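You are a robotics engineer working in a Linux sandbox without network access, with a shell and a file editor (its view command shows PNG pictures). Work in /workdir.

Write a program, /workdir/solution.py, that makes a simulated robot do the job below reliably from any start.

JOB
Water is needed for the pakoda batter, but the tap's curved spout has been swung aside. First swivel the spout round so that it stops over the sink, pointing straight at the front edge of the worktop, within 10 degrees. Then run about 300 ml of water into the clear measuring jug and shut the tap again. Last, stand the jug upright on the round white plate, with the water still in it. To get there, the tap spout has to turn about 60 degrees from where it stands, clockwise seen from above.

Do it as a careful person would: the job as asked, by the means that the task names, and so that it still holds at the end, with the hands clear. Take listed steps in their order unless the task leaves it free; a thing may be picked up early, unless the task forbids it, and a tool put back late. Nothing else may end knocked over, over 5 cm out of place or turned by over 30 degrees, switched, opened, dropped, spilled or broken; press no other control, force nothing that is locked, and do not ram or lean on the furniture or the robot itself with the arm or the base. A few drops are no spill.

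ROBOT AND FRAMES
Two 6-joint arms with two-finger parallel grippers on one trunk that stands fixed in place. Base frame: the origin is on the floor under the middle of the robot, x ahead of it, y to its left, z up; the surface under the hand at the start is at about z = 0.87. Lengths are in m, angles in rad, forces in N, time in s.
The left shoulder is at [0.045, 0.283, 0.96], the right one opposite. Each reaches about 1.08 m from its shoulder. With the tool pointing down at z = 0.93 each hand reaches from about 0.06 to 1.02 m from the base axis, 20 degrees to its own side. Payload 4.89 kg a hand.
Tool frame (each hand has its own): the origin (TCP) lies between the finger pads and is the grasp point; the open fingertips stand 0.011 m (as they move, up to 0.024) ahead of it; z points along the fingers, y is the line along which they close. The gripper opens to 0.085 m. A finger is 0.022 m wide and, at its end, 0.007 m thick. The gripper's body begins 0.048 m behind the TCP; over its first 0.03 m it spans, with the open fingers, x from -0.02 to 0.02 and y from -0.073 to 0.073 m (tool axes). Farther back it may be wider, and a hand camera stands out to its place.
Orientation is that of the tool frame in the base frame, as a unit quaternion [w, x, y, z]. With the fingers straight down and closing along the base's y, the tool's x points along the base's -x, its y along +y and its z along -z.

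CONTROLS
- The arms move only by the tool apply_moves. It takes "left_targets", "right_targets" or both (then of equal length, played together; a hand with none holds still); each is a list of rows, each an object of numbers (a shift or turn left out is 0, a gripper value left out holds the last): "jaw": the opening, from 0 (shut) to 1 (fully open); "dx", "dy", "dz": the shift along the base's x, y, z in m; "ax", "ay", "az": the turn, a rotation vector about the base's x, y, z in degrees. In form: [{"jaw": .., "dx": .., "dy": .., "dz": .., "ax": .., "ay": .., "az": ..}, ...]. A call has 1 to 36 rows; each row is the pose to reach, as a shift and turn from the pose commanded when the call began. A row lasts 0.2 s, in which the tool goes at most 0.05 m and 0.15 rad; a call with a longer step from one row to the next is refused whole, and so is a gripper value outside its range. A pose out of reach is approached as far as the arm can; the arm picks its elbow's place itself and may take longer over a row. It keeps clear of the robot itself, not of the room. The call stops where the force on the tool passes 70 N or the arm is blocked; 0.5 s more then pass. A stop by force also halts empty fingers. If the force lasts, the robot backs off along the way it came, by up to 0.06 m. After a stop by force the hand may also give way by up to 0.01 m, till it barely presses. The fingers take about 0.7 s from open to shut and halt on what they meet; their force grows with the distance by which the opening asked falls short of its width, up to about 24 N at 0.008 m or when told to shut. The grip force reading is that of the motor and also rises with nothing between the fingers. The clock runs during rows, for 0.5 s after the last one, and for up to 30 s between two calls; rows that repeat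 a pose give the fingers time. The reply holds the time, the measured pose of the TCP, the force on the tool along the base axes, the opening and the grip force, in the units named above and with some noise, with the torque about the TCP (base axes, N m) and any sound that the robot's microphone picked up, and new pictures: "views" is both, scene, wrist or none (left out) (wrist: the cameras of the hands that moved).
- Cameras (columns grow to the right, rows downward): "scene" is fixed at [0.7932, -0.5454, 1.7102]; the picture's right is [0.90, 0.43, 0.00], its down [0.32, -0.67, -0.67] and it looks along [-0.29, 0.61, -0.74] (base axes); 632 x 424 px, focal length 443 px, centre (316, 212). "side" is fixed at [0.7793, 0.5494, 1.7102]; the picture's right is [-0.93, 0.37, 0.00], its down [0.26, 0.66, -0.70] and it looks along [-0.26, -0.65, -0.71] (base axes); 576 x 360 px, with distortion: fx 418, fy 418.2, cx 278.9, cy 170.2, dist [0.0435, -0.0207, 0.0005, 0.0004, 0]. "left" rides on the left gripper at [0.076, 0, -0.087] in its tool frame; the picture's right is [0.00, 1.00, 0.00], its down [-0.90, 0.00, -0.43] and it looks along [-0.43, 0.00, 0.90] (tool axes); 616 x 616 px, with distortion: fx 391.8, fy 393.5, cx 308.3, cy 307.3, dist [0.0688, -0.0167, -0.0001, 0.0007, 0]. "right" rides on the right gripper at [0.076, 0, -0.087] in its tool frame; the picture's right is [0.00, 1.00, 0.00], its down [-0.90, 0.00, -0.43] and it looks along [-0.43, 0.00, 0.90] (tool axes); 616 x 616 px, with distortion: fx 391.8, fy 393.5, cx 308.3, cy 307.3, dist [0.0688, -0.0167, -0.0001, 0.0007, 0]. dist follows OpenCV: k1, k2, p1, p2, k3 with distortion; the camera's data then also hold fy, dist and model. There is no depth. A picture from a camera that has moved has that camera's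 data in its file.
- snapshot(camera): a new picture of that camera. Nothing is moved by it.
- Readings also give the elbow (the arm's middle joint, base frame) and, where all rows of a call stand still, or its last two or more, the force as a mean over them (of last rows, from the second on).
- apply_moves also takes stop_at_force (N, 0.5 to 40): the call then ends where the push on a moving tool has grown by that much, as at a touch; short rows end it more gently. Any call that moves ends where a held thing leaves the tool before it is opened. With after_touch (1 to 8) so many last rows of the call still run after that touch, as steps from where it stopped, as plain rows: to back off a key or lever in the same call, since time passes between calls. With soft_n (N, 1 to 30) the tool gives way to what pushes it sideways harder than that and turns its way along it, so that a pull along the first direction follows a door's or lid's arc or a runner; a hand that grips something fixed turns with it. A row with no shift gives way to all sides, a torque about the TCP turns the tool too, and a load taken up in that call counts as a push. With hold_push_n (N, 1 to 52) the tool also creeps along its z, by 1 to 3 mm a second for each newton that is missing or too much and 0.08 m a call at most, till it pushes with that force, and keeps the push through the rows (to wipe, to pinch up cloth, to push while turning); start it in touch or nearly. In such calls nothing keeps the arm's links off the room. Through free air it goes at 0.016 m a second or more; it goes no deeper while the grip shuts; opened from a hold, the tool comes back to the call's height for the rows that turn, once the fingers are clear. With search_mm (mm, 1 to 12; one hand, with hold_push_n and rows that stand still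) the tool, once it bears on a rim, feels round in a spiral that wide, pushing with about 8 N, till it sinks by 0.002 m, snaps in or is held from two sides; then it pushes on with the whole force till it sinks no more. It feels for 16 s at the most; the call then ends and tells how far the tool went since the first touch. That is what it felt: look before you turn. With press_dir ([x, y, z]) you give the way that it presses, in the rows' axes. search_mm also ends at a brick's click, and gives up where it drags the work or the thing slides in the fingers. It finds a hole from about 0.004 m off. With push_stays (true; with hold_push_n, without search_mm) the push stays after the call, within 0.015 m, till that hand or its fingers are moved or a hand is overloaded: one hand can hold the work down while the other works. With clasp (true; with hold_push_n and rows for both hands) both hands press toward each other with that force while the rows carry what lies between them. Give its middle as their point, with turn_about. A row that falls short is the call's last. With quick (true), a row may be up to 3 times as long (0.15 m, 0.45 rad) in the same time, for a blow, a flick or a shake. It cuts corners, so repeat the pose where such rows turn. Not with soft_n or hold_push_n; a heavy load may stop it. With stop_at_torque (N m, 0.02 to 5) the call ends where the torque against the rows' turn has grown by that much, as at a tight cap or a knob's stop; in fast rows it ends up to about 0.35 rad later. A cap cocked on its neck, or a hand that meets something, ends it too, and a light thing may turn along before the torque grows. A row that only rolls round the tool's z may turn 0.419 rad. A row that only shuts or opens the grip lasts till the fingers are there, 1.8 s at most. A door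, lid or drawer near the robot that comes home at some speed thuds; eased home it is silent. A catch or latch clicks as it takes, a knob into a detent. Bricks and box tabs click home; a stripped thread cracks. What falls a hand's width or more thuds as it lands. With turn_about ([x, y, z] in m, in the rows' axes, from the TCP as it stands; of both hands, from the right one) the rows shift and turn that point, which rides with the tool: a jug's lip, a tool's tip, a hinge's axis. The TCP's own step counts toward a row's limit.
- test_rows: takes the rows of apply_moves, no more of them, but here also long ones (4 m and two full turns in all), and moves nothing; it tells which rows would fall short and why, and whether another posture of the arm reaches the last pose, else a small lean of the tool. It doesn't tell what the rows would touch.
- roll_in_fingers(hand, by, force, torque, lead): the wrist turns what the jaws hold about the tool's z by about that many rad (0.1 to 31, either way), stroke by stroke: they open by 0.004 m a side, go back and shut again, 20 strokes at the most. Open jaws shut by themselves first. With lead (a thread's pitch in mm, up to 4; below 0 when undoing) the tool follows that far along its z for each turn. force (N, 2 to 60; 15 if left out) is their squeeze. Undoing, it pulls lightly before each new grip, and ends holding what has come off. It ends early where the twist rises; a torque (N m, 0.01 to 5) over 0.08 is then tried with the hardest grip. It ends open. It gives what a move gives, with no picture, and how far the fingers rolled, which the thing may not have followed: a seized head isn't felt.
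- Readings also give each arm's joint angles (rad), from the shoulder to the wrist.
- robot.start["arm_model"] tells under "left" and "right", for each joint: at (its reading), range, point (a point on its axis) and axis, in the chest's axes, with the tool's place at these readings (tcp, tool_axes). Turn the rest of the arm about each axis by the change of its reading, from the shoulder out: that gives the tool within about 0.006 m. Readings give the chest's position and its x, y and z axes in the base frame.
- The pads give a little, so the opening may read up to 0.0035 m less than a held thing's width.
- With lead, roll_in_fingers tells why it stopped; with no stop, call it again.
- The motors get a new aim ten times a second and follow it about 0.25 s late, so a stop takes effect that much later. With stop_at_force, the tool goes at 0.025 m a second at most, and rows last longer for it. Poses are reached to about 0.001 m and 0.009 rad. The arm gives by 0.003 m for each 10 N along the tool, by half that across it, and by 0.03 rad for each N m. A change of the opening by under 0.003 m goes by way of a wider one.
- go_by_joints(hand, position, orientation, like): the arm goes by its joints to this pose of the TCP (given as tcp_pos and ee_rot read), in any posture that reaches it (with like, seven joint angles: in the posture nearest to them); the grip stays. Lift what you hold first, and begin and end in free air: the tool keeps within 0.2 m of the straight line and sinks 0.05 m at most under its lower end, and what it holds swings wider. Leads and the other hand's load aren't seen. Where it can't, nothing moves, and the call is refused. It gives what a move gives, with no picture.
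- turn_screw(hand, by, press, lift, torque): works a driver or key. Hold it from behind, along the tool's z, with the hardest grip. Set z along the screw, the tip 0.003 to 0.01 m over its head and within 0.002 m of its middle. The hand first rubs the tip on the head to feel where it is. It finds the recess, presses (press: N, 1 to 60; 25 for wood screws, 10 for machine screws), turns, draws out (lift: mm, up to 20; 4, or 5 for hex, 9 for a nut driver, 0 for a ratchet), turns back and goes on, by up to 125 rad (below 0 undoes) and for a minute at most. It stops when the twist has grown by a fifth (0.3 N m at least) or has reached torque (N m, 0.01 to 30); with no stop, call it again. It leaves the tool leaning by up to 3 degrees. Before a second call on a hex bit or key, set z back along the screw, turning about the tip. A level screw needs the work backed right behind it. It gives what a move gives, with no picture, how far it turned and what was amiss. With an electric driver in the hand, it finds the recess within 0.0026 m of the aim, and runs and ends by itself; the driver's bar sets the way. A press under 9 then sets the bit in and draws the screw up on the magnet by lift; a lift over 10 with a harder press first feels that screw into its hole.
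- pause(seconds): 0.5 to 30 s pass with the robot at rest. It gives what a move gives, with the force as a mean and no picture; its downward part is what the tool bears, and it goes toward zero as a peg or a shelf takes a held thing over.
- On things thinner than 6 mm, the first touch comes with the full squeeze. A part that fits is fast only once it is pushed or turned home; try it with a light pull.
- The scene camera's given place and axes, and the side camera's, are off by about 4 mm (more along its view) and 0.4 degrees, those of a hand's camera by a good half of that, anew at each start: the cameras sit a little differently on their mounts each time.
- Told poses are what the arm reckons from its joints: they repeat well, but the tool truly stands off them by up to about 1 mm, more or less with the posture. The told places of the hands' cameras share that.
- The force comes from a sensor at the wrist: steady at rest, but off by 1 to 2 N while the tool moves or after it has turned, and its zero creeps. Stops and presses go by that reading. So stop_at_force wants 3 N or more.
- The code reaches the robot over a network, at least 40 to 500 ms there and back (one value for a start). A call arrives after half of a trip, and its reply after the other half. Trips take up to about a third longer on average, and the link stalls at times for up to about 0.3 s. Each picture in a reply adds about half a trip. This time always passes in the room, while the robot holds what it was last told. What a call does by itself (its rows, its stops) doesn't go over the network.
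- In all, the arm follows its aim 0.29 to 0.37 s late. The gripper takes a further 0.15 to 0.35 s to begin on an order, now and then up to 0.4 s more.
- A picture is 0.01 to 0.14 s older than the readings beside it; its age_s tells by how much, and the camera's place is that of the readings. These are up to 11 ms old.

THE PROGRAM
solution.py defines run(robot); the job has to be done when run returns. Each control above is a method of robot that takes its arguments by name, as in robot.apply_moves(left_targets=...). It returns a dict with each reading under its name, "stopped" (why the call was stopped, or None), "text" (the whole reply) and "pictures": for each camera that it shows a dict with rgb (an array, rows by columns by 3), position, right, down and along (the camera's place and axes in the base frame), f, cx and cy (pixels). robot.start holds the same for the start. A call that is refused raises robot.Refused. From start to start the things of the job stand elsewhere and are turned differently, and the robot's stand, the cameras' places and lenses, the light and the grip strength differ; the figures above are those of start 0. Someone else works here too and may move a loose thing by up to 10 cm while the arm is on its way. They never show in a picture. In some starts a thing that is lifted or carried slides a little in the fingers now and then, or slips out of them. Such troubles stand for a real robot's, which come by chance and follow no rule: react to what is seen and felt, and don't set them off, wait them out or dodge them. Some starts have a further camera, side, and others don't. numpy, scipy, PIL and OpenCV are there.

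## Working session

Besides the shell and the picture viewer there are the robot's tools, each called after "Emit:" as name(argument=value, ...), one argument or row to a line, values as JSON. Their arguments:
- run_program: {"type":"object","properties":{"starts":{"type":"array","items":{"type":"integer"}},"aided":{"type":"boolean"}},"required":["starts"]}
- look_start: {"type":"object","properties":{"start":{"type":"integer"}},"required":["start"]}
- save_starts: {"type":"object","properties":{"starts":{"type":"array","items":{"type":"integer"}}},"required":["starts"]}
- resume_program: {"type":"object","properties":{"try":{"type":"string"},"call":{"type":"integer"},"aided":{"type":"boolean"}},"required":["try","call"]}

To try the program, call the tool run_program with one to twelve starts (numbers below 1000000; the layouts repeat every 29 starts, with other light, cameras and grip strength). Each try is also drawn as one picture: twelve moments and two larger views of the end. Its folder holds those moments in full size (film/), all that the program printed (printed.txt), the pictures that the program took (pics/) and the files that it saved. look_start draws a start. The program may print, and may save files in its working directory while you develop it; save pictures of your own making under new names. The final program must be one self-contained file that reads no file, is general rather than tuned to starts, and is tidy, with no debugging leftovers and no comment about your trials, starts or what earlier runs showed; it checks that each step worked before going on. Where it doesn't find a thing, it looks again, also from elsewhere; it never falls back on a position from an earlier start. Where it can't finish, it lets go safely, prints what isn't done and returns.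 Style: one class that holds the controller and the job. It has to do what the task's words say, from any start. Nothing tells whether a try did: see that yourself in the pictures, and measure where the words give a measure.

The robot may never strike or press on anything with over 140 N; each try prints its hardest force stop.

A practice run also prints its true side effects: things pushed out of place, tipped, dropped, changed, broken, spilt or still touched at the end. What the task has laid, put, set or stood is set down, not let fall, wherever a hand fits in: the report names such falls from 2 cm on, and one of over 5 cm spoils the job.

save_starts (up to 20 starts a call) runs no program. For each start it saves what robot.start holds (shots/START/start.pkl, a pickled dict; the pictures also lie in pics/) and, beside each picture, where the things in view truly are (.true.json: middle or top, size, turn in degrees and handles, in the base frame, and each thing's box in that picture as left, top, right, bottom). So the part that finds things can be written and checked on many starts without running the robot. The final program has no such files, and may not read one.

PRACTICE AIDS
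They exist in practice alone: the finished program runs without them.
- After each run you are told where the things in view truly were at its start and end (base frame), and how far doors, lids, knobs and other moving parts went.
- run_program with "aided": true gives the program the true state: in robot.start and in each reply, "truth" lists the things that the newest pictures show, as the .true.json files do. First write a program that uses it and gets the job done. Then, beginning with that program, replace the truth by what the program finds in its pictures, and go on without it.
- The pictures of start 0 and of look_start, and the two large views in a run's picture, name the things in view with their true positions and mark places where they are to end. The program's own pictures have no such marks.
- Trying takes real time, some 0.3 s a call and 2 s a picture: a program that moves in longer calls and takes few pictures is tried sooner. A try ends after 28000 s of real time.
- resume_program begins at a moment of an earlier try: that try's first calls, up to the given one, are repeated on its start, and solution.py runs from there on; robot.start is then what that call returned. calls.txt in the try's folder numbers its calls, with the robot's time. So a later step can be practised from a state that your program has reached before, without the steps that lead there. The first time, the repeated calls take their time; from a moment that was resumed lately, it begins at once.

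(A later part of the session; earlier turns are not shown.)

View /workdir/m0.png

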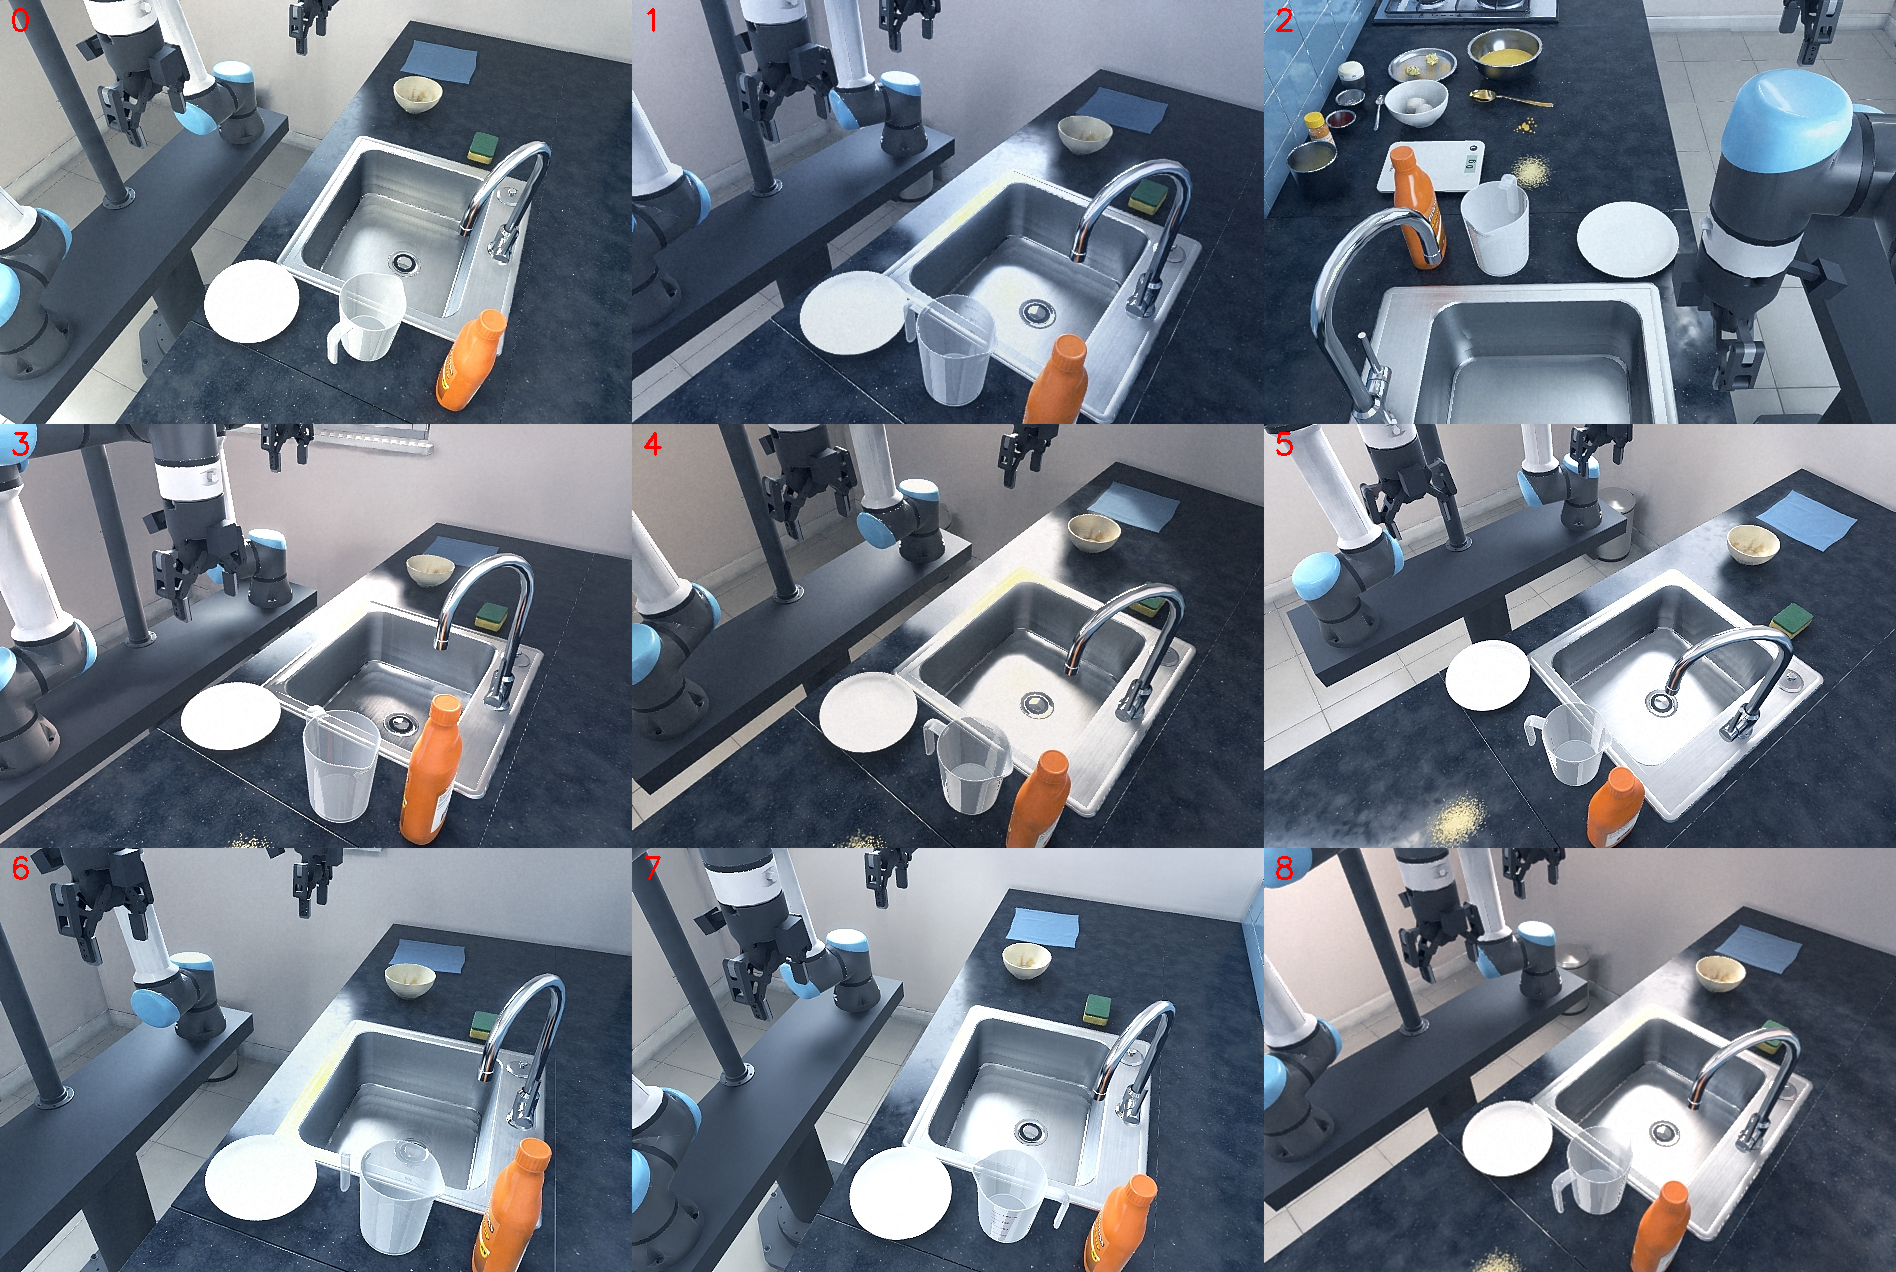

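View /workdir/m1.png

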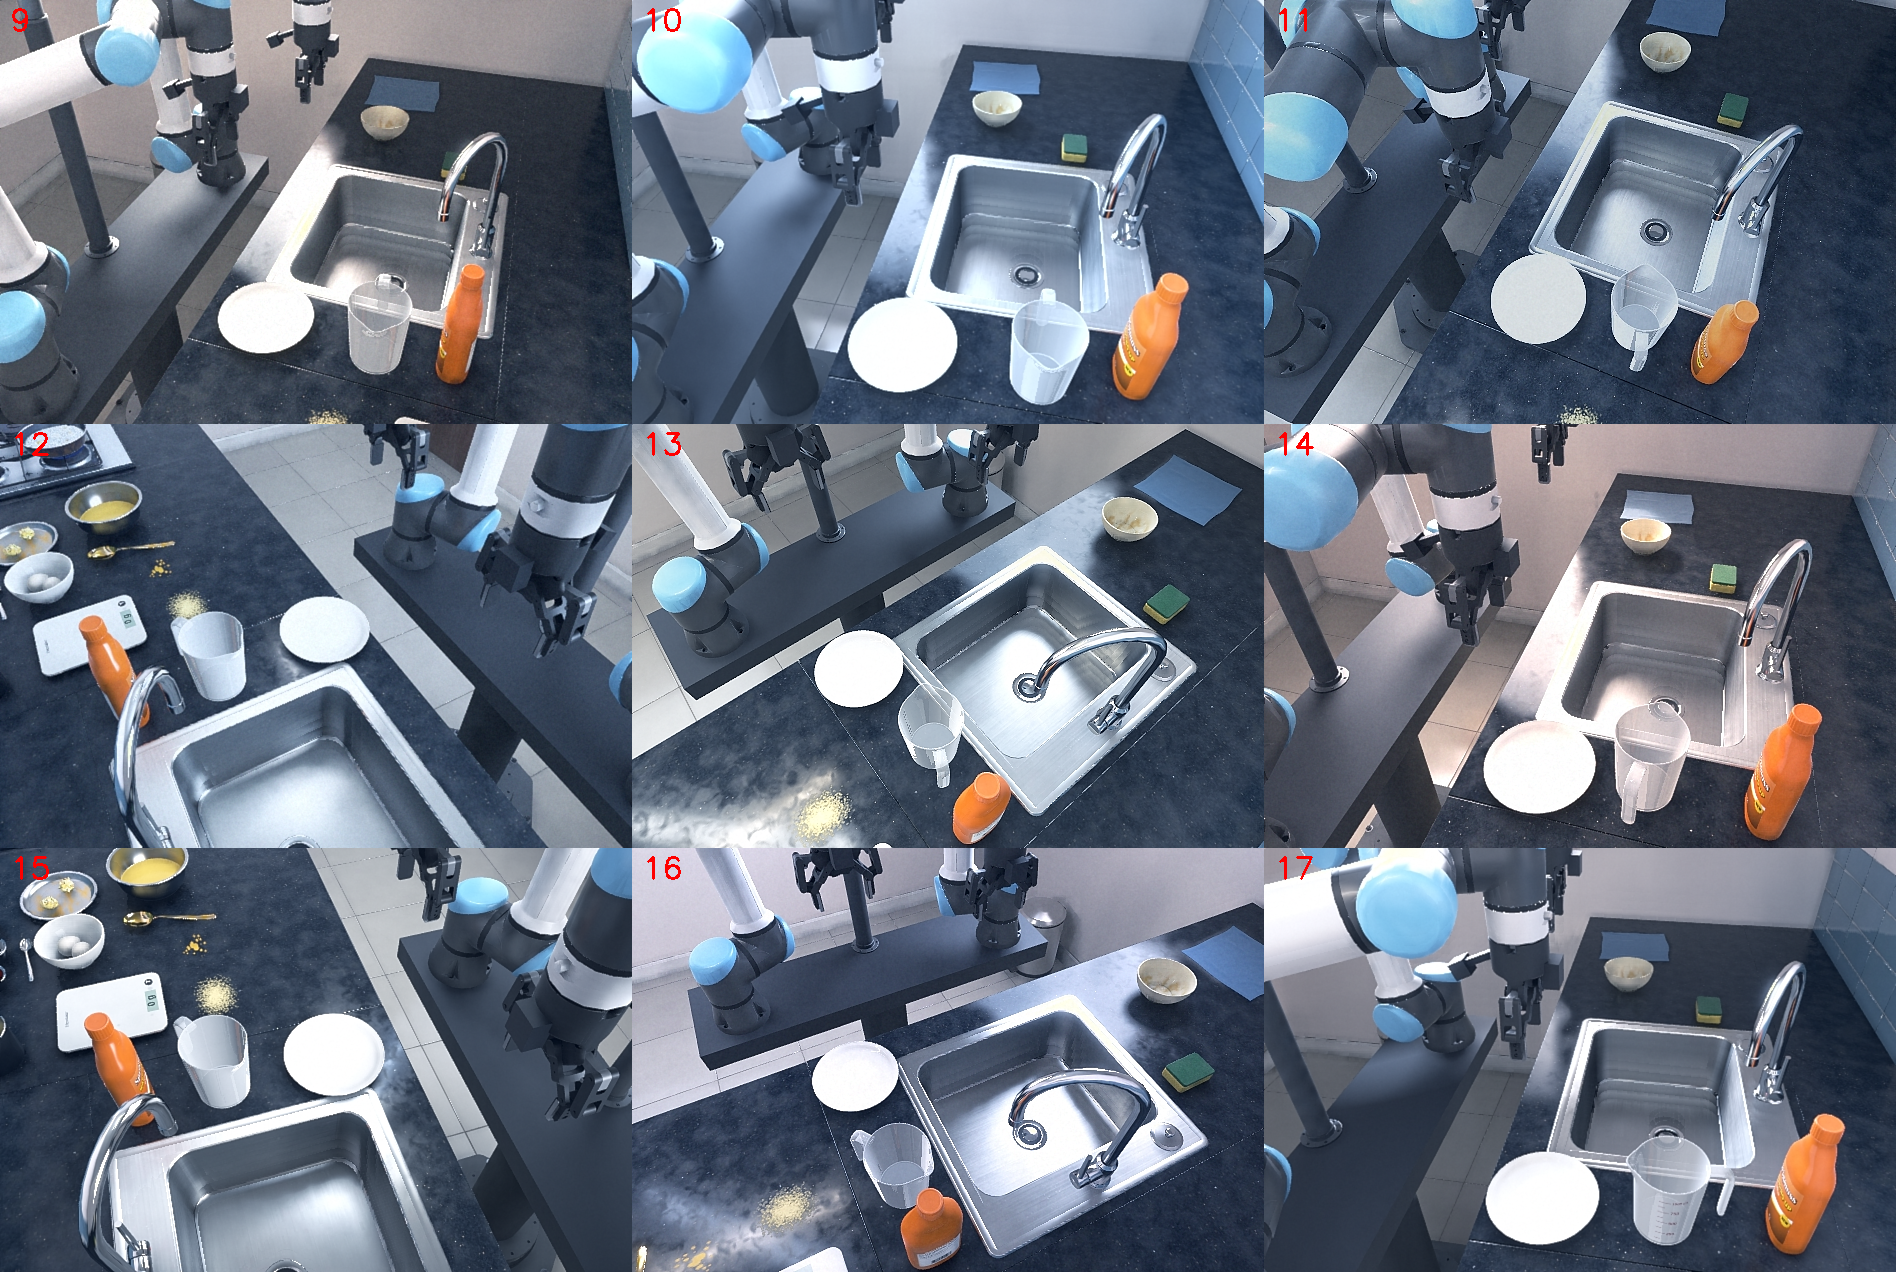

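View /workdir/m2.png

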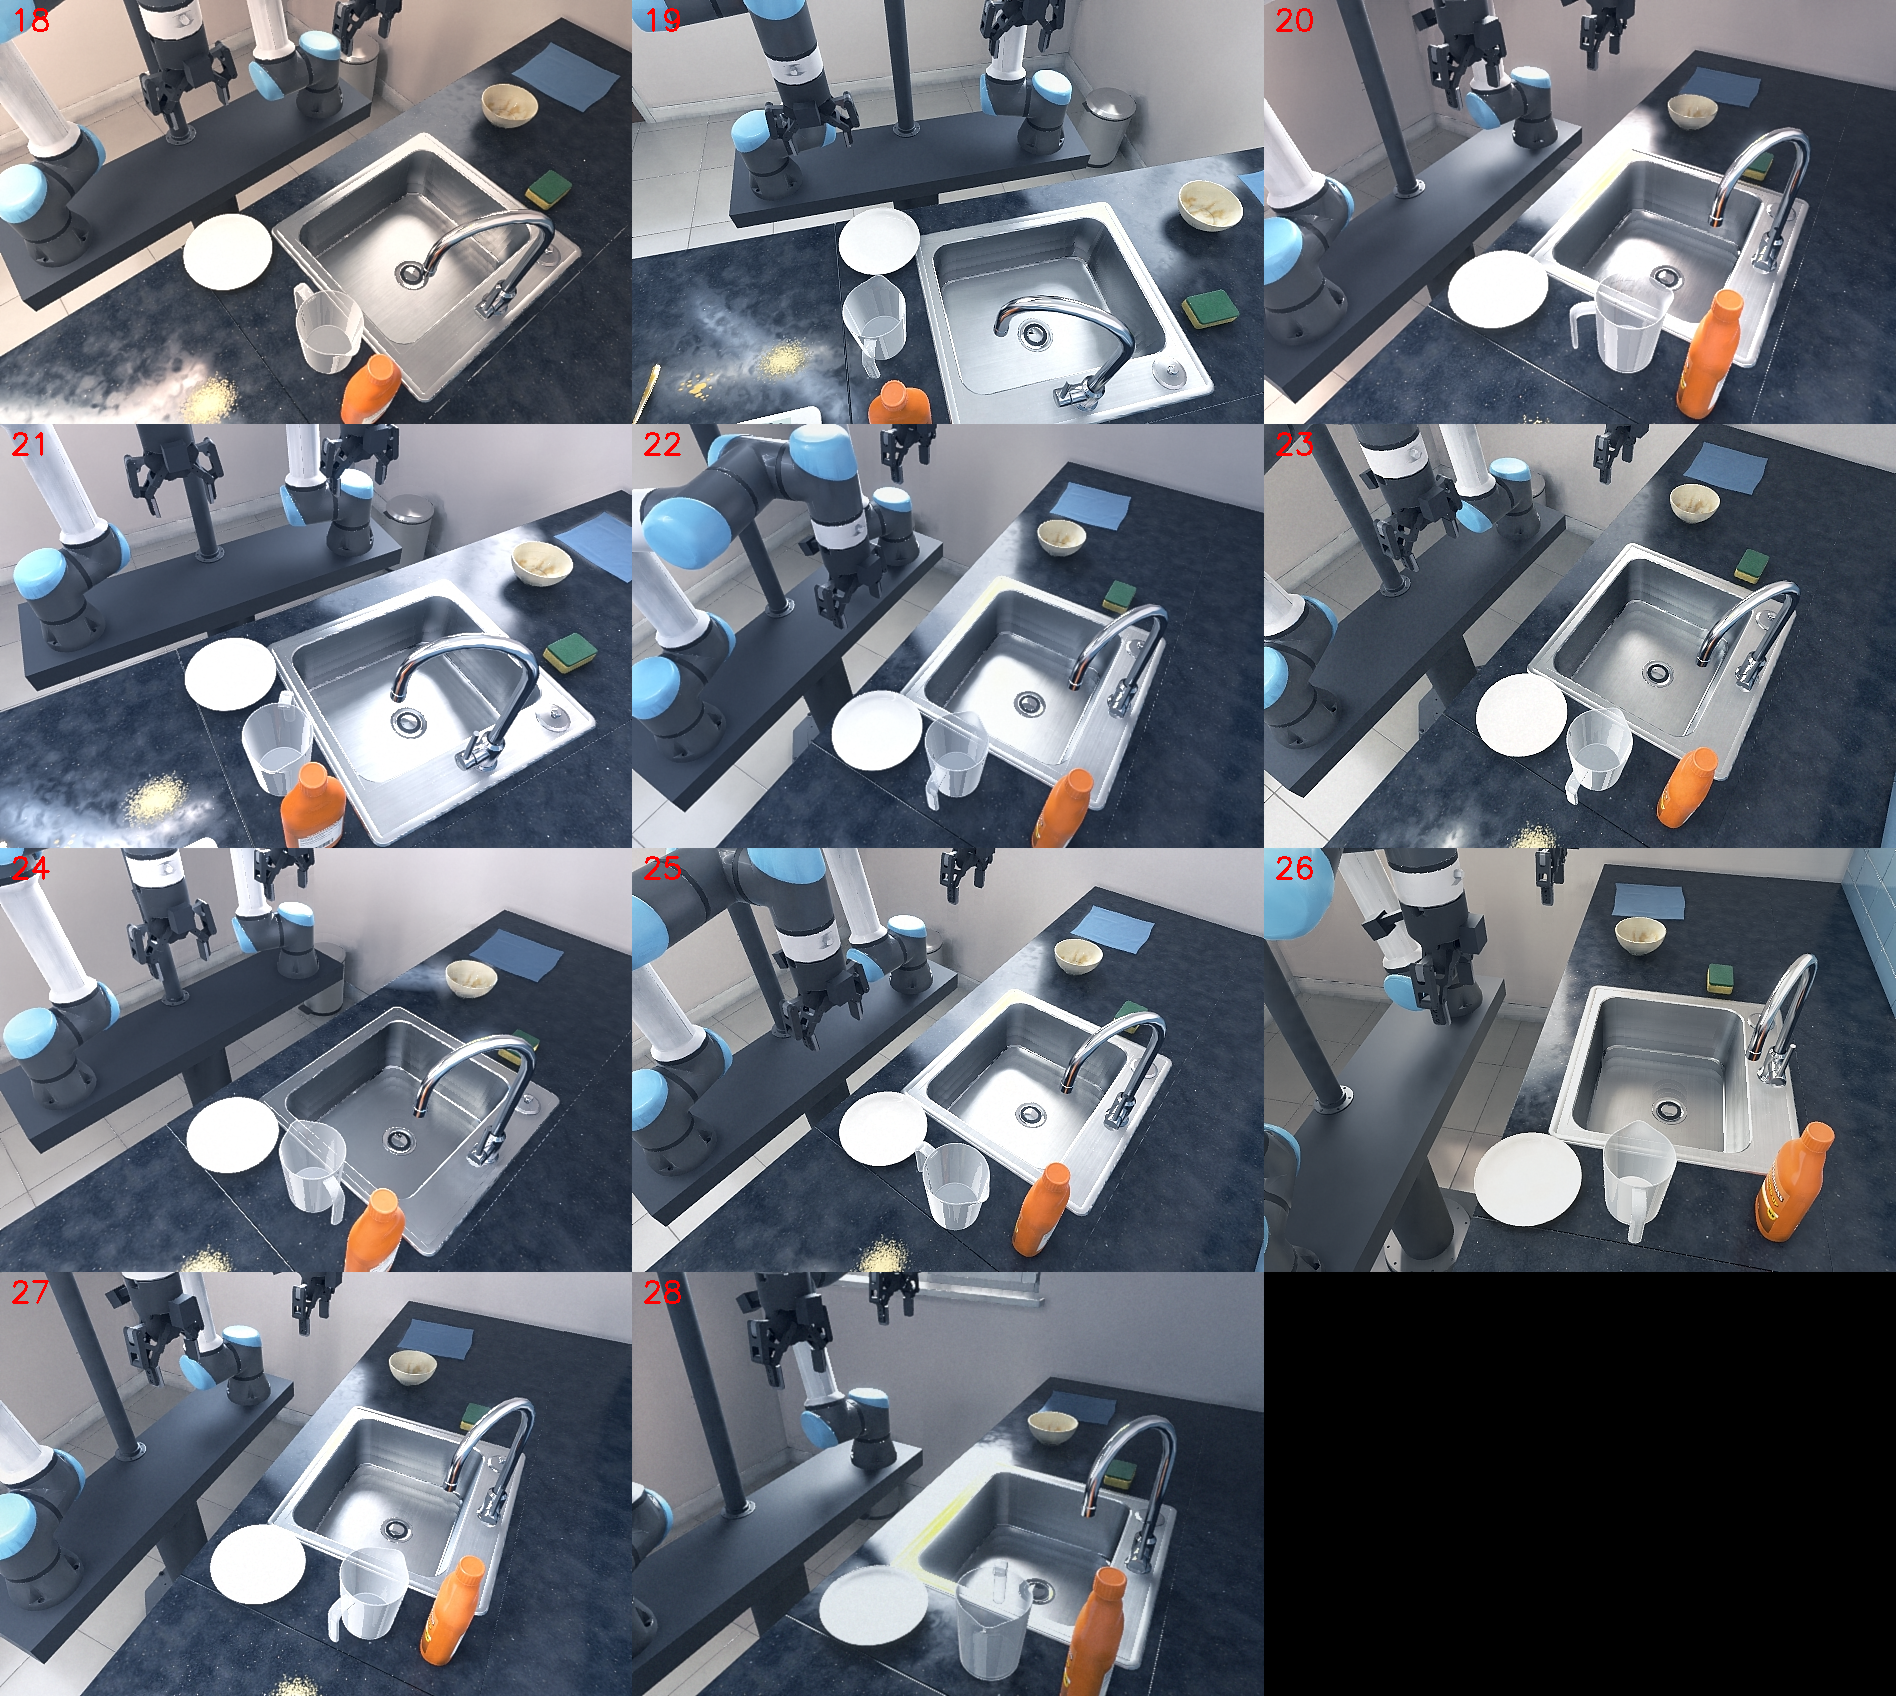

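```bash
cd /workdir; for s in 3 17 19 25; do python3 - <<E
import json,glob
T={}
for f in glob.glob('shots/$s/pics/*.true.json'):
    for t in json.load(open(f))['things']:
        if t['name'] not in ('tap spout','measuring jug','side plate'): T[t['name']]=t
print(T)
E
done; cat shots/2/pics/000_scene.true.json; cat shots/6/pics/000_scene.true.json
```

```text
{'lid': {'name': 'lid', 'centre': [0.84, -0.15, 1.109], 'size': [0.04, 0.04, 0.024], 'yaw': -90.0, 'tilt': 0, 'foot_top_z': [1.097, 1.121]}, 'bottle of washing-up liquid': {'name': 'bottle of washing-up liquid', 'centre': [0.84, -0.15, 0.994], 'size': [0.1, 0.062, 0.248], 'yaw': -90.0, 'tilt': 0, 'foot_top_z': [0.87, 1.118], 'box': [97, 461, 163, 583]}}
{'lid': {'name': 'lid', 'centre': [0.89, -0.15, 1.109], 'size': [0.04, 0.04, 0.024], 'yaw': -90.0, 'tilt': 0, 'foot_top_z': [1.097, 1.121]}}
{'lid': {'name': 'lid', 'centre': [0.84, -0.15, 1.109], 'size': [0.04, 0.04, 0.024], 'yaw': -90.0, 'tilt': 0, 'foot_top_z': [1.097, 1.121]}}
{'lid': {'name': 'lid', 'centre': [0.84, -0.1, 1.109], 'size': [0.04, 0.04, 0.024], 'yaw': -90.0, 'tilt': 0, 'foot_top_z': [1.097, 1.121], 'box': [-8, 609, 8, 625]}}
{"time_s": 0.0, "things": [{"name": "tap spout", "centre": [0.921, 0.088, 1.142], "handles": [[0.865, -0.009, 1.106]], "moves": "turns", "axis": [0.0, 0.0, 1.0], "pivot": [0.96, 0.155, 0.962], "now": 60.0, "shut_open": [0.0, 60.0], "box": [46, 207, 178, 411]}, {"name": "measuring jug", "centre": [0.793, -0.197, 0.942], "size": [0.173, 0.12, 0.145], "yaw": -102.0, "tilt": 0, "foot_top_z": [0.87, 1.015], "handles": [[0.776, -0.276, 0.95]], "box": [197, 174, 265, 276]}, {"name": "side plate", "top": [0.55, -0.21, 0.876], "size": [0.117, 0.117], "yaw": -90.0}]}{"time_s": 0.0, "things": [{"name": "tap spout", "centre": [0.921, 0.188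, 1.142], "handles": [[0.865, 0.091, 1.106]], "moves": "turns", "axis": [0.0, 0.0, 1.0], "pivot": [0.96, 0.255, 0.962], "now": 60.0, "shut_open": [0.0, 60.0], "box": [476, 125, 566, 246]}, {"name": "measuring jug", "centre": [0.763, -0.096, 0.942], "size": [0.173, 0.12, 0.145], "yaw": 165.0, "tilt": 0, "foot_top_z": [0.87, 1.015], "handles": [[0.685, -0.075, 0.95]], "box": [341, 292, 446, 407]}, {"name": "side plate", "top": [0.533, -0.091, 0.876], "size": [0.117, 0.117], "yaw": -94.0}]}
```

```bash
mkdir -p /workdir/dev; cd /workdir; cat > dev/base.py <<'E'
import numpy as np, cv2, pickle, json
from scipy.spatial.transform import Rotation as Rot

def quat2R(q): return Rot.from_quat([q[1],q[2],q[3],q[0]]).as_matrix()
def R2quat(R):
    q=Rot.from_matrix(R).as_quat(); return [float(q[3]),float(q[0]),float(q[1]),float(q[2])]
def unit(v): v=np.asarray(v,float); return v/np.linalg.norm(v)
def frame(z,x):
    z=unit(z); x=np.asarray(x,float); x=unit(x-z*(x@z)); return np.column_stack([x,np.cross(z,x),z])
def Rz(d): return Rot.from_euler('z',d,degrees=True).as_matrix()
def Ry(d): return Rot.from_euler('y',d,degrees=True).as_matrix()
def Rx(d): return Rot.from_euler('x',d,degrees=True).as_matrix()
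DOWN=np.diag([-1.,1,-1])
CAMP=np.array([0.076,0,-0.087]); CAMA=unit([-0.431,0,0.902])
def look_pose(eye,target,xhint):
    a=unit(np.array(target)-eye); u=np.asarray(xhint,float); u=unit(u-a*(u@a))
    z=0.902*a+0.431*u; x=-0.431*a+0.902*u
    R=frame(z,x); return np.array(eye)-R@CAMP,R
class B:
    def __init__(s,robot):
        s.r=robot; s.last=robot.start; s.cmd={}
        for h in('left','right'): s.sync(h)
    def pose(s,h): return np.array(s.last[h+'_tcp_pos']),quat2R(s.last[h+'_ee_rot'])
    def sync(s,h): s.cmd[h]=s.pose(h)
    def path(s,h,poses,step=0.04,astep=0.13,jaw=None,hold=0,**kw):
        p0,R0=s.cmd[h]; pts=[]
        for p,R in poses:
            p=np.asarray(p,float); R=R0 if R is None else R
            rv=Rot.from_matrix(R@R0.T).as_rotvec()
            n=max(1,int(np.ceil(max(np.linalg.norm(p-p0)/step,np.linalg.norm(rv)/astep))))
            for i in range(1,n+1): pts.append((p0+(p-p0)*i/n,Rot.from_rotvec(rv*i/n).as_matrix()@R0))
            p0,R0=p,R
        pts+= [pts[-1]]*hold
        while pts:
            chunk,pts=pts[:36],pts[36:]
            pb,Rb=s.cmd[h]; rows=[]
            for p,R in chunk:
                rv=Rot.from_matrix(R@Rb.T).as_rotvec(degrees=True); d=p-pb
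                row=dict(dx=d[0],dy=d[1],dz=d[2],ax=rv[0],ay=rv[1],az=rv[2])
                if jaw is not None: row['jaw']=jaw
                rows.append({k:float(v) for k,v in row.items()})
            s.last=s.r.apply_moves(**{h+'_targets':rows},**kw)
            s.cmd[h]=chunk[-1]
            if s.last['stopped']:
                print('STOP',s.last['stopped']); s.sync(h); break
        e=np.linalg.norm(s.pose(h)[0]-s.cmd[h][0])
        if e>0.004: print('short',e,s.last['text'])
        return s.last
    def go(s,h,p,R=None,**kw): return s.path(h,[(p,R)],**kw)
    def joints(s,h,p,R,like=None):
        kw={} if like is None else dict(like=[float(a) for a in like])
        s.last=s.r.go_by_joints(hand=h,position=[float(a) for a in p],orientation=R2quat(R),**kw); s.cmd[h]=(np.array(p,float),R); return s.last
    def jaw(s,h,v,n=1): return s.path(h,[s.cmd[h]],jaw=v,hold=n-1)
    def snap(s,c):
        s.last=s.r.snapshot(camera=c); return s.last['pictures'][c]
E
cat > dev/e1.py <<'E'
def run(robot):
    b=B(robot)
    print(robot.start['truth'])
    b.jaw('right',0.0)
    print(b.last['text'])
    b.snap('right'); print(b.last['text']); print(b.last.keys())
    b.jaw('right',1.0)
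    J=np.array([0.7,-0.144,0.95])
    for eye,t in [([0.7,-0.144,1.35],J),([0.55,-0.144,1.25],J)]:
        p,R=look_pose(np.array(eye),t,[-1,0,0]); b.go('right',p,R); b.snap('right'); print(b.last['text'])
    L=np.array([0.91,0.16,0.98])
    for eye,t,hint in [([0.55,0.0,1.25],L,[-1,0,0]),([0.62,0.16,1.1],L,[-1,0,-1]),([0.65,0.16,1.0],L,[-1,0,-1])]:
        if eye[1]>0.1:
            b.go('left',[0.35,0.5,1.3])
        p,R=look_pose(np.array(eye),t,hint); b.go('right',p,R); b.snap('right'); print(b.last['text'])
    b.snap('scene')
E
cat dev/base.py dev/e1.py > solution.py
```

```text
(no output)
```

Emit:
run_program(
  starts=[0],
  aided=true,
)

```text
start 0: the program ran to its end; ended at 17 s after 16 calls; force stops 0; side effects: none; picture: runs/003_start0/film.png
truly, at the start (base frame, m): tap spout middle [0.871, 0.138, 1.142], turned to 60.0 degrees (shut 0.0, open 60.0); measuring jug middle [0.7, -0.144, 0.942], turned -113.0 degrees; side plate top [0.459, -0.161, 0.876], turned 0.0 degrees; side plate middle [0.459, -0.161, 0.88], turned 0.0 degrees
truly, at the end (base frame, m): tap spout middle [0.871, 0.138, 1.142], turned to 60.0 degrees (shut 0.0, open 60.0); measuring jug middle [0.7, -0.144, 0.942], turned -113.0 degrees; side plate top [0.459, -0.161, 0.876], turned 0.0 degrees; tap lever middle [0.91, 0.146, 0.942], turned to 0.0 degrees (shut 0.0, open 40.0); plug middle [0.904, 0.395, 0.886], turned -90.0 degrees; bottle of washing-up liquid middle [0.89, -0.15, 0.994], turned -90.0 degrees; lid middle [0.89, -0.15, 1.109], turned -90.0 degrees; side plate middle [0.459, -0.161, 0.88], turned 0.0 degrees; sponge middle [0.8, 0.55, 0.886]
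truly, parts that move: tap spout turns from 0 (shut) to 60 (open) degrees: 60 at the start, 60 to 60 on the way, 60 at the end; tap lever turns from 0 (shut) to 40 (open) degrees: 0 at the start, 0 to 0 on the way, 0 at the end
en
short 0.09908581692082621 time_s: 10.4
left_tcp_pos: [0.4055, 0.2459, 1.264]
left_ee_rot: [0.0, 0.0, 1.0, 0.0]
left_ft_force: [0.1, -0.1, -0.4]
left_ft_torque: [0.02, 0.01, 0.01]
left_gripper_width: 0.0853
left_finger_force: 0.1
left_joint angles: [0.113, -0.251, 0.0, 1.471, 1.222, 1.571, 0.113]
left_elbow: [-0.0459, 0.4251, 1.3719]
right_tcp_pos: [0.5569, 0.0202, 1.2248]
right_ee_rot: [0.249, 0.068, 0.931, 0.256]
right_ft_force: [-1.4, -1.1, 1.8]
right_ft_torque: [-0.01, -0.02, -0.01]
right_gripper_width: 0.0853
right_finger_force: 0.0
right_joint angles: [0.456, 0.045, 0.0, 1.641, 2.398, 1.391, 0.668]
right_elbow: [0.0739, -0.405, 1.3849]
right joints allow a turn about the tool's z of: [2.269, -3.665]
chest position: [0.0001, 0.0, 0.9598]
chest axes: [[1.0, 0.0, 0.0], [0.0, 1.0, 0.0], [0.0, 0.0, 1.0]]
taken
short 0.0993980574679868 time_s: 14.5
left_tcp_pos: [0.3497, 0.5006, 1.3]
left_ee_rot: [0.0, 0.0, 1.0, 0.0]
left_ft_force: [0.0, 0.1, -0.3]
left_ft_torque: [-0.01, 0.0, 0.0]
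left_gripper_width: 0.0853
left_finger_force: 0.0
left_joint angles: [-0.733, -0.417, 0.0, 1.471, 1.054, 1.571, -0.733]
left_elbow: [-0.0631, 0.2999, 1.3488]
right_tcp_pos: [0.6369, 0.1548, 1.1032]
right_ee_rot: [0.412, -0.002, 0.911, 0.001]
right_ft_force: [0.1, -2.2, 0.4]
right_ft_torque: [0.21, 0.1, 0.22]
right_gripper_width: 0.0853
right_finger_force: 0.0
right_joint angles: [0.775, 0.578, 0.0, 1.295, 2.557, 2.121, 0.569]
right_elbow: [0.2209, -0.2529, 1.3161]
right joints allow a turn about the tool's z of: [2.443, -3.491]
chest position: [0.0002, 0.0002, 0.9598]
chest axes: [[1.0, 0.0001, -0.0001], [-0.0001, 1.0, -0.0001], [0.0001, 0.0001, 1.0]]
taken
short 0.09974912148682513 time_s: 16.9
left_tcp_pos: [0.3494, 0.5002, 1.3001]
left_ee_rot: [0.0, 0.0, 1.0, 0.0]
left_ft_force: [0.2, -0.1, 0.1]
left_ft_torque: [-0.01, 0.03, 0.01]
left_gripper_width: 0.0853
left_finger_force: 0.0
left_joint angles: [-0.733, -0.417, 0.0, 1.471, 1.054, 1.571, -0.733]
left_elbow: [-0.0631, 0.2999, 1.3488]
right_tcp_pos: [0.6654, 0.1547, 1.0407]
right_ee_rot: [0.549, -0.002, 0.836, 0.002]
right_ft_force: [-0.2, -3.1, 1.5]
right_ft_torque: [0.19, 0.21, 0.37]
right_gripper_width: 0.0853
right_finger_force: 0.1
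right_joint angles: [0.785, 0.77, 0.0, 1.377, 3.171, 2.272, 0.377]
right_elbow: [0.2641, -0.2061, 1.2649]
right joints allow a turn about the tool's z of: [2.618, -3.316]
chest position: [-0.0, 0.0, 0.9598]
chest axes: [[1.0, 0.0, 0.0001], [0.0, 1.0, 0.0001], [-0.0001, -0.0001, 1.0]]
taken
```

```bash
cd /workdir; ls runs/003_start0 runs/003_start0/*/; cat runs/003_start0/calls.txt | cut -c1-200; grep -v "^left\|^chest" runs/003_start0/printed.txt | cut -c1-1500 | head -90
```

```text
runs/003_start0:
calls.txt
film
film.png
pics
printed.txt
solution.py

runs/003_start0/film/:
00_0s.png
01_0s.png
02_6s.png
03_6s.png
04_6s.png
05_13s.png
06_13s.png
07_17s.png
08_17s.png
09_17s.png
10_17s.png
11_17s.png

runs/003_start0/pics/:
000_left.json
000_left.png
000_right.json
000_right.png
000_scene.json
000_scene.png
000_side.json
000_side.png
002_right.json
002_right.png
006_right.json
006_right.png
008_right.json
008_right.png
010_right.json
010_right.png
014_right.json
014_right.png
017_right.json
017_right.png
018_scene.json
018_scene.png
1 1.7 s apply_moves
2 1.8 s snapshot
3 3.8 s apply_moves
4 6.2 s apply_moves
5 6.3 s snapshot
6 8.4 s apply_moves
7 8.5 s snapshot
8 10.4 s apply_moves
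9 10.5 s snapshot
10 12.7 s apply_moves
11 14.5 s apply_moves
12 14.6 s snapshot
13 15.6 s apply_moves
14 16.9 s apply_moves
15 17.0 s snapshot
16 17.1 s snapshot
[{'name': 'tap spout', 'centre': [0.871, 0.138, 1.142], 'handles': [[0.815, 0.041, 1.106]], 'moves': 'turns', 'axis': [0.0, 0.0, 1.0], 'pivot': [0.91, 0.205, 0.962], 'now': 60.0, 'shut_open': [0.0, 60.0]}, {'name': 'measuring jug', 'centre': [0.7, -0.144, 0.942], 'size': [0.173, 0.12, 0.145], 'yaw': -113.0, 'tilt': 0, 'foot_top_z': [0.87, 1.015], 'handles': [[0.668, -0.218, 0.95]]}, {'name': 'side plate', 'top': [0.459, -0.161, 0.876], 'size': [0.117, 0.117], 'yaw': 0.0}, {'name': 'side plate', 'centre': [0.459, -0.161, 0.88], 'size': [0.2, 0.197, 0.02], 'yaw': 0.0, 'tilt': 0, 'foot_top_z': [0.87, 0.89]}]
time_s: 1.7
right_tcp_pos: [0.353, -0.1611, 1.3103]
right_ee_rot: [0.0, 0.0, 1.0, 0.001]
right_ft_force: [0.0, -0.3, 0.0]
right_mean force: [0.02, -0.17, 0.06]
right_ft_torque: [0.05, 0.01, 0.0]
right_gripper_width: 0.0
right_finger_force: 14.3
right_joint angles: [0.372, -0.199, 0.0, 1.306, 1.108, 1.569, 0.372]
right_elbow: [-0.0201, -0.4441, 1.3769]
right joints allow a turn about the tool's z of: [2.618, -3.316]
taken
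dict_keys(['stopped', 'text', 'taken', 'truth', 'pictures'])
short 0.09960530311817976 time_s: 6.2
right_tcp_pos: [0.6331, -0.1491, 1.256]
right_ee_rot: [-0.162, -0.002, 0.987, 0.001]
right_ft_force: [-0.4, 0.4, 0.4]
right_ft_torque: [-0.07, -0.06, 0.03]
right_gripper_width: 0.0853
right_finger_force: 0.0
right_joint angles: [0.202, 0.784, 0.0, 0.079, 0.541, 1.504, 0.19]
right_elbow: [0.3519, -0.3529, 1.2611]
right hand out of reach, approached as far as the arm can: row 8 (row 8: joint 3 at its end (1 is at the shoulder); short by 0.023 m and 0.035 rad)
right joints allow a turn about the tool's z of: [2.793, -3.142]
taken
short 0.09936979469439369 time_s: 8.4
right_tcp_pos: [0.5298, -0.1492, 1.1815]
right_ee_rot: [0.068, 0.0, 0.998, 0.002]
right_ft_force: [0.3, -0.7, 0.6]
right_ft_torque: [0.1, 0.05, 0.01]
right_gripper_width: 0.0853
right_finger_force: 0.0
right_joint angles: [0.29, 0.012, 0.0, 1.499, 1.644, 1.606, 0.286]
right_elbow: [0.0631, -0.412, 1.3851]
right joints allow a turn about the tool's z of: [2.618, -3.316]
taken
short 0.09908581692082621 time_s: 10.4
right_tcp_pos: [0.5569, 0.0202, 1.2248]
right_ee_rot: [0.249, 0.068, 0.931, 0.256]
right_ft_force: [-1.4, -1.1, 1.8]
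right_ft_torque: [-0.01, -0.02, -0.01]
right_gripper_width: 0.0853
right_finger_force: 0.0
right_joint angles: [0.456, 0.045, 0.0, 1.641, 2.398, 1.391, 0.668]
right_elbow: [0.0739, -0.405, 1.3849]
right joints allow a turn about the tool's z of: [2.269, -3.665]
taken
short 0.0993980574679868 time_s: 14.5
right_tcp_pos: [0.6369, 0.1548, 1.1032]
right_ee_rot: [0.412, -0.002, 0.911, 0.001]
right_ft_force: [0.1, -2.2, 0.4]
right_ft_torque: [0.21, 0.1, 0.22]
right_gripper_width: 0.0853
right_finger_force: 0.0
right_joint angles: [0.775, 0.578, 0.0, 1.295, 2.557, 2.121, 0.569]
right_elbow: [0.2209, -0.2529, 1.3161]
right joints allow a turn about the tool's z of: [2.443, -3.491]
taken
short 0.09974912148682513 time_s: 16.9
right_tcp_pos: [0.6654, 0.1547, 1.0407]
right_ee_rot: [0.549, -0.002, 0.836, 0.002]
right_ft_force: [-0.2, -3.1, 1.5]
right_ft_torque: [0.19, 0.21, 0.37]
right_gripper_width: 0.0853
right_finger_force: 0.1
right_joint angles: [0.785, 0.77, 0.0, 1.377, 3.171, 2.272, 0.377]
right_elbow: [0.2641, -0.2061, 1.2649]
right joints allow a turn about the tool's z of: [2.618, -3.316]
taken
```

View /workdir/runs/003_start0/film.png

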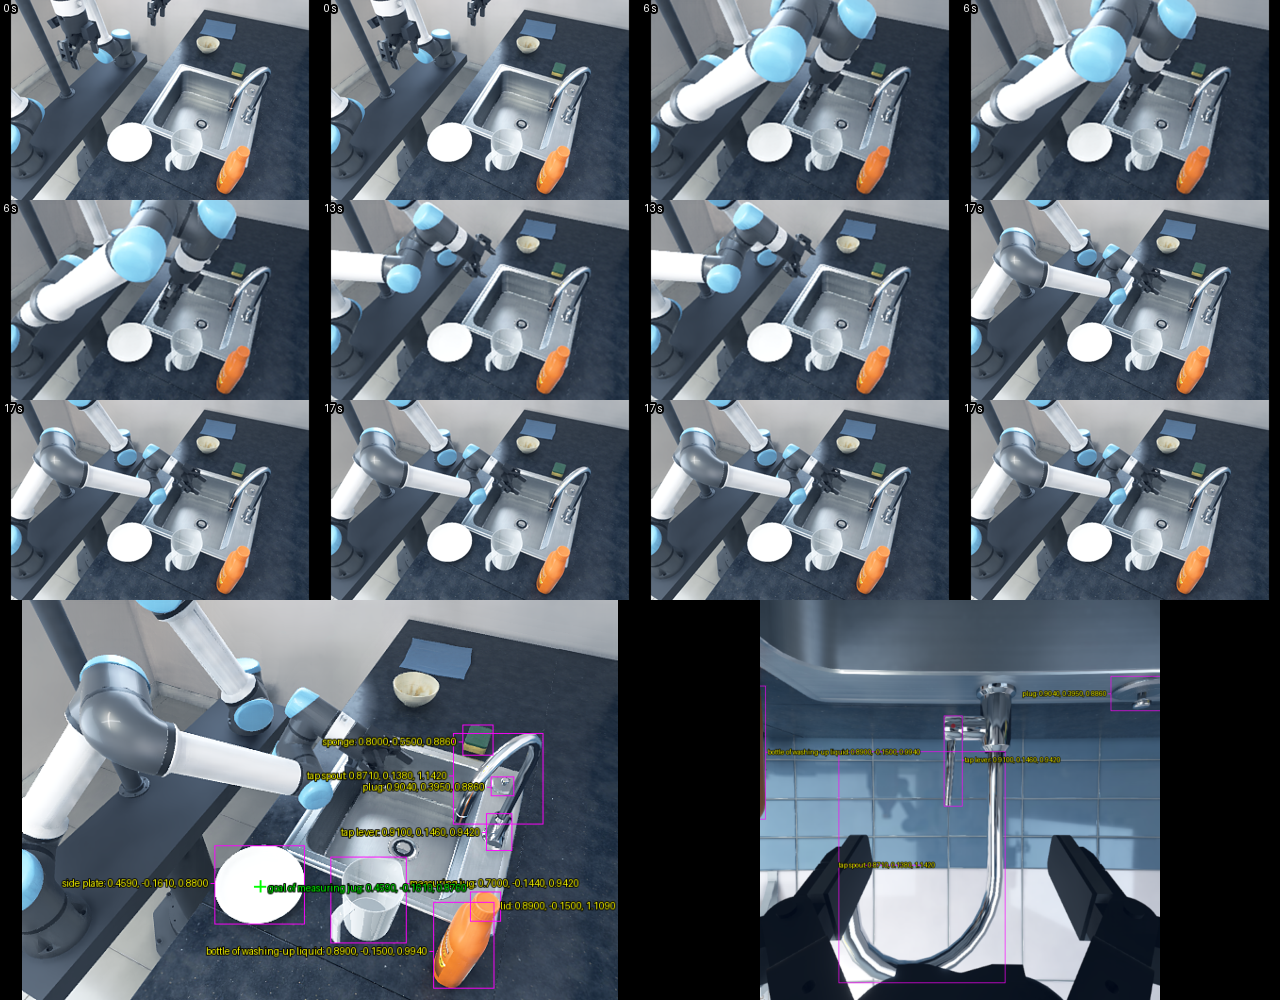

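```bash
cd /workdir; cat > dev/mont.py <<'E'
import sys, cv2, numpy as np
def mont(files,out,cols=3,scale=1.0,labels=None):
    ims=[cv2.imread(f) if isinstance(f,str) else f for f in files]
    ims=[cv2.resize(i,None,fx=scale,fy=scale,interpolation=cv2.INTER_AREA if scale<1 else cv2.INTER_CUBIC) for i in ims]
    H=max(i.shape[0] for i in ims); W=max(i.shape[1] for i in ims); o=[]
    for k,(f,i) in enumerate(zip(files,ims)):
        c=np.zeros((H,W,3),np.uint8); c[:i.shape[0],:i.shape[1]]=i
        l=labels[k] if labels else ('/'.join(f.split('/')[-3::2]) if isinstance(f,str) else str(k))
        cv2.putText(c,l,(5,15),0,0.5,(0,0,255),1); o.append(c)
    while len(o)%cols: o.append(np.zeros_like(o[0]))
    cv2.imwrite(out,np.vstack([np.hstack(o[i:i+cols]) for i in range(0,len(o),cols)]))
if __name__=='__main__':
    mont(sys.argv[4:],sys.argv[1],int(sys.argv[2]),float(sys.argv[3]))
E
python3 dev/mont.py v.png 3 1 runs/003_start0/pics/0{02,06,08,10,14,17}_right.png; tail -c 1500 runs/003_start0/printed.txt | head -3
```

```text
eft_gripper_width: 0.0853
left_finger_force: 0.0
left_joint angles: [-0.733, -0.417, 0.0, 1.471, 1.054, 1.571, -0.733]
```

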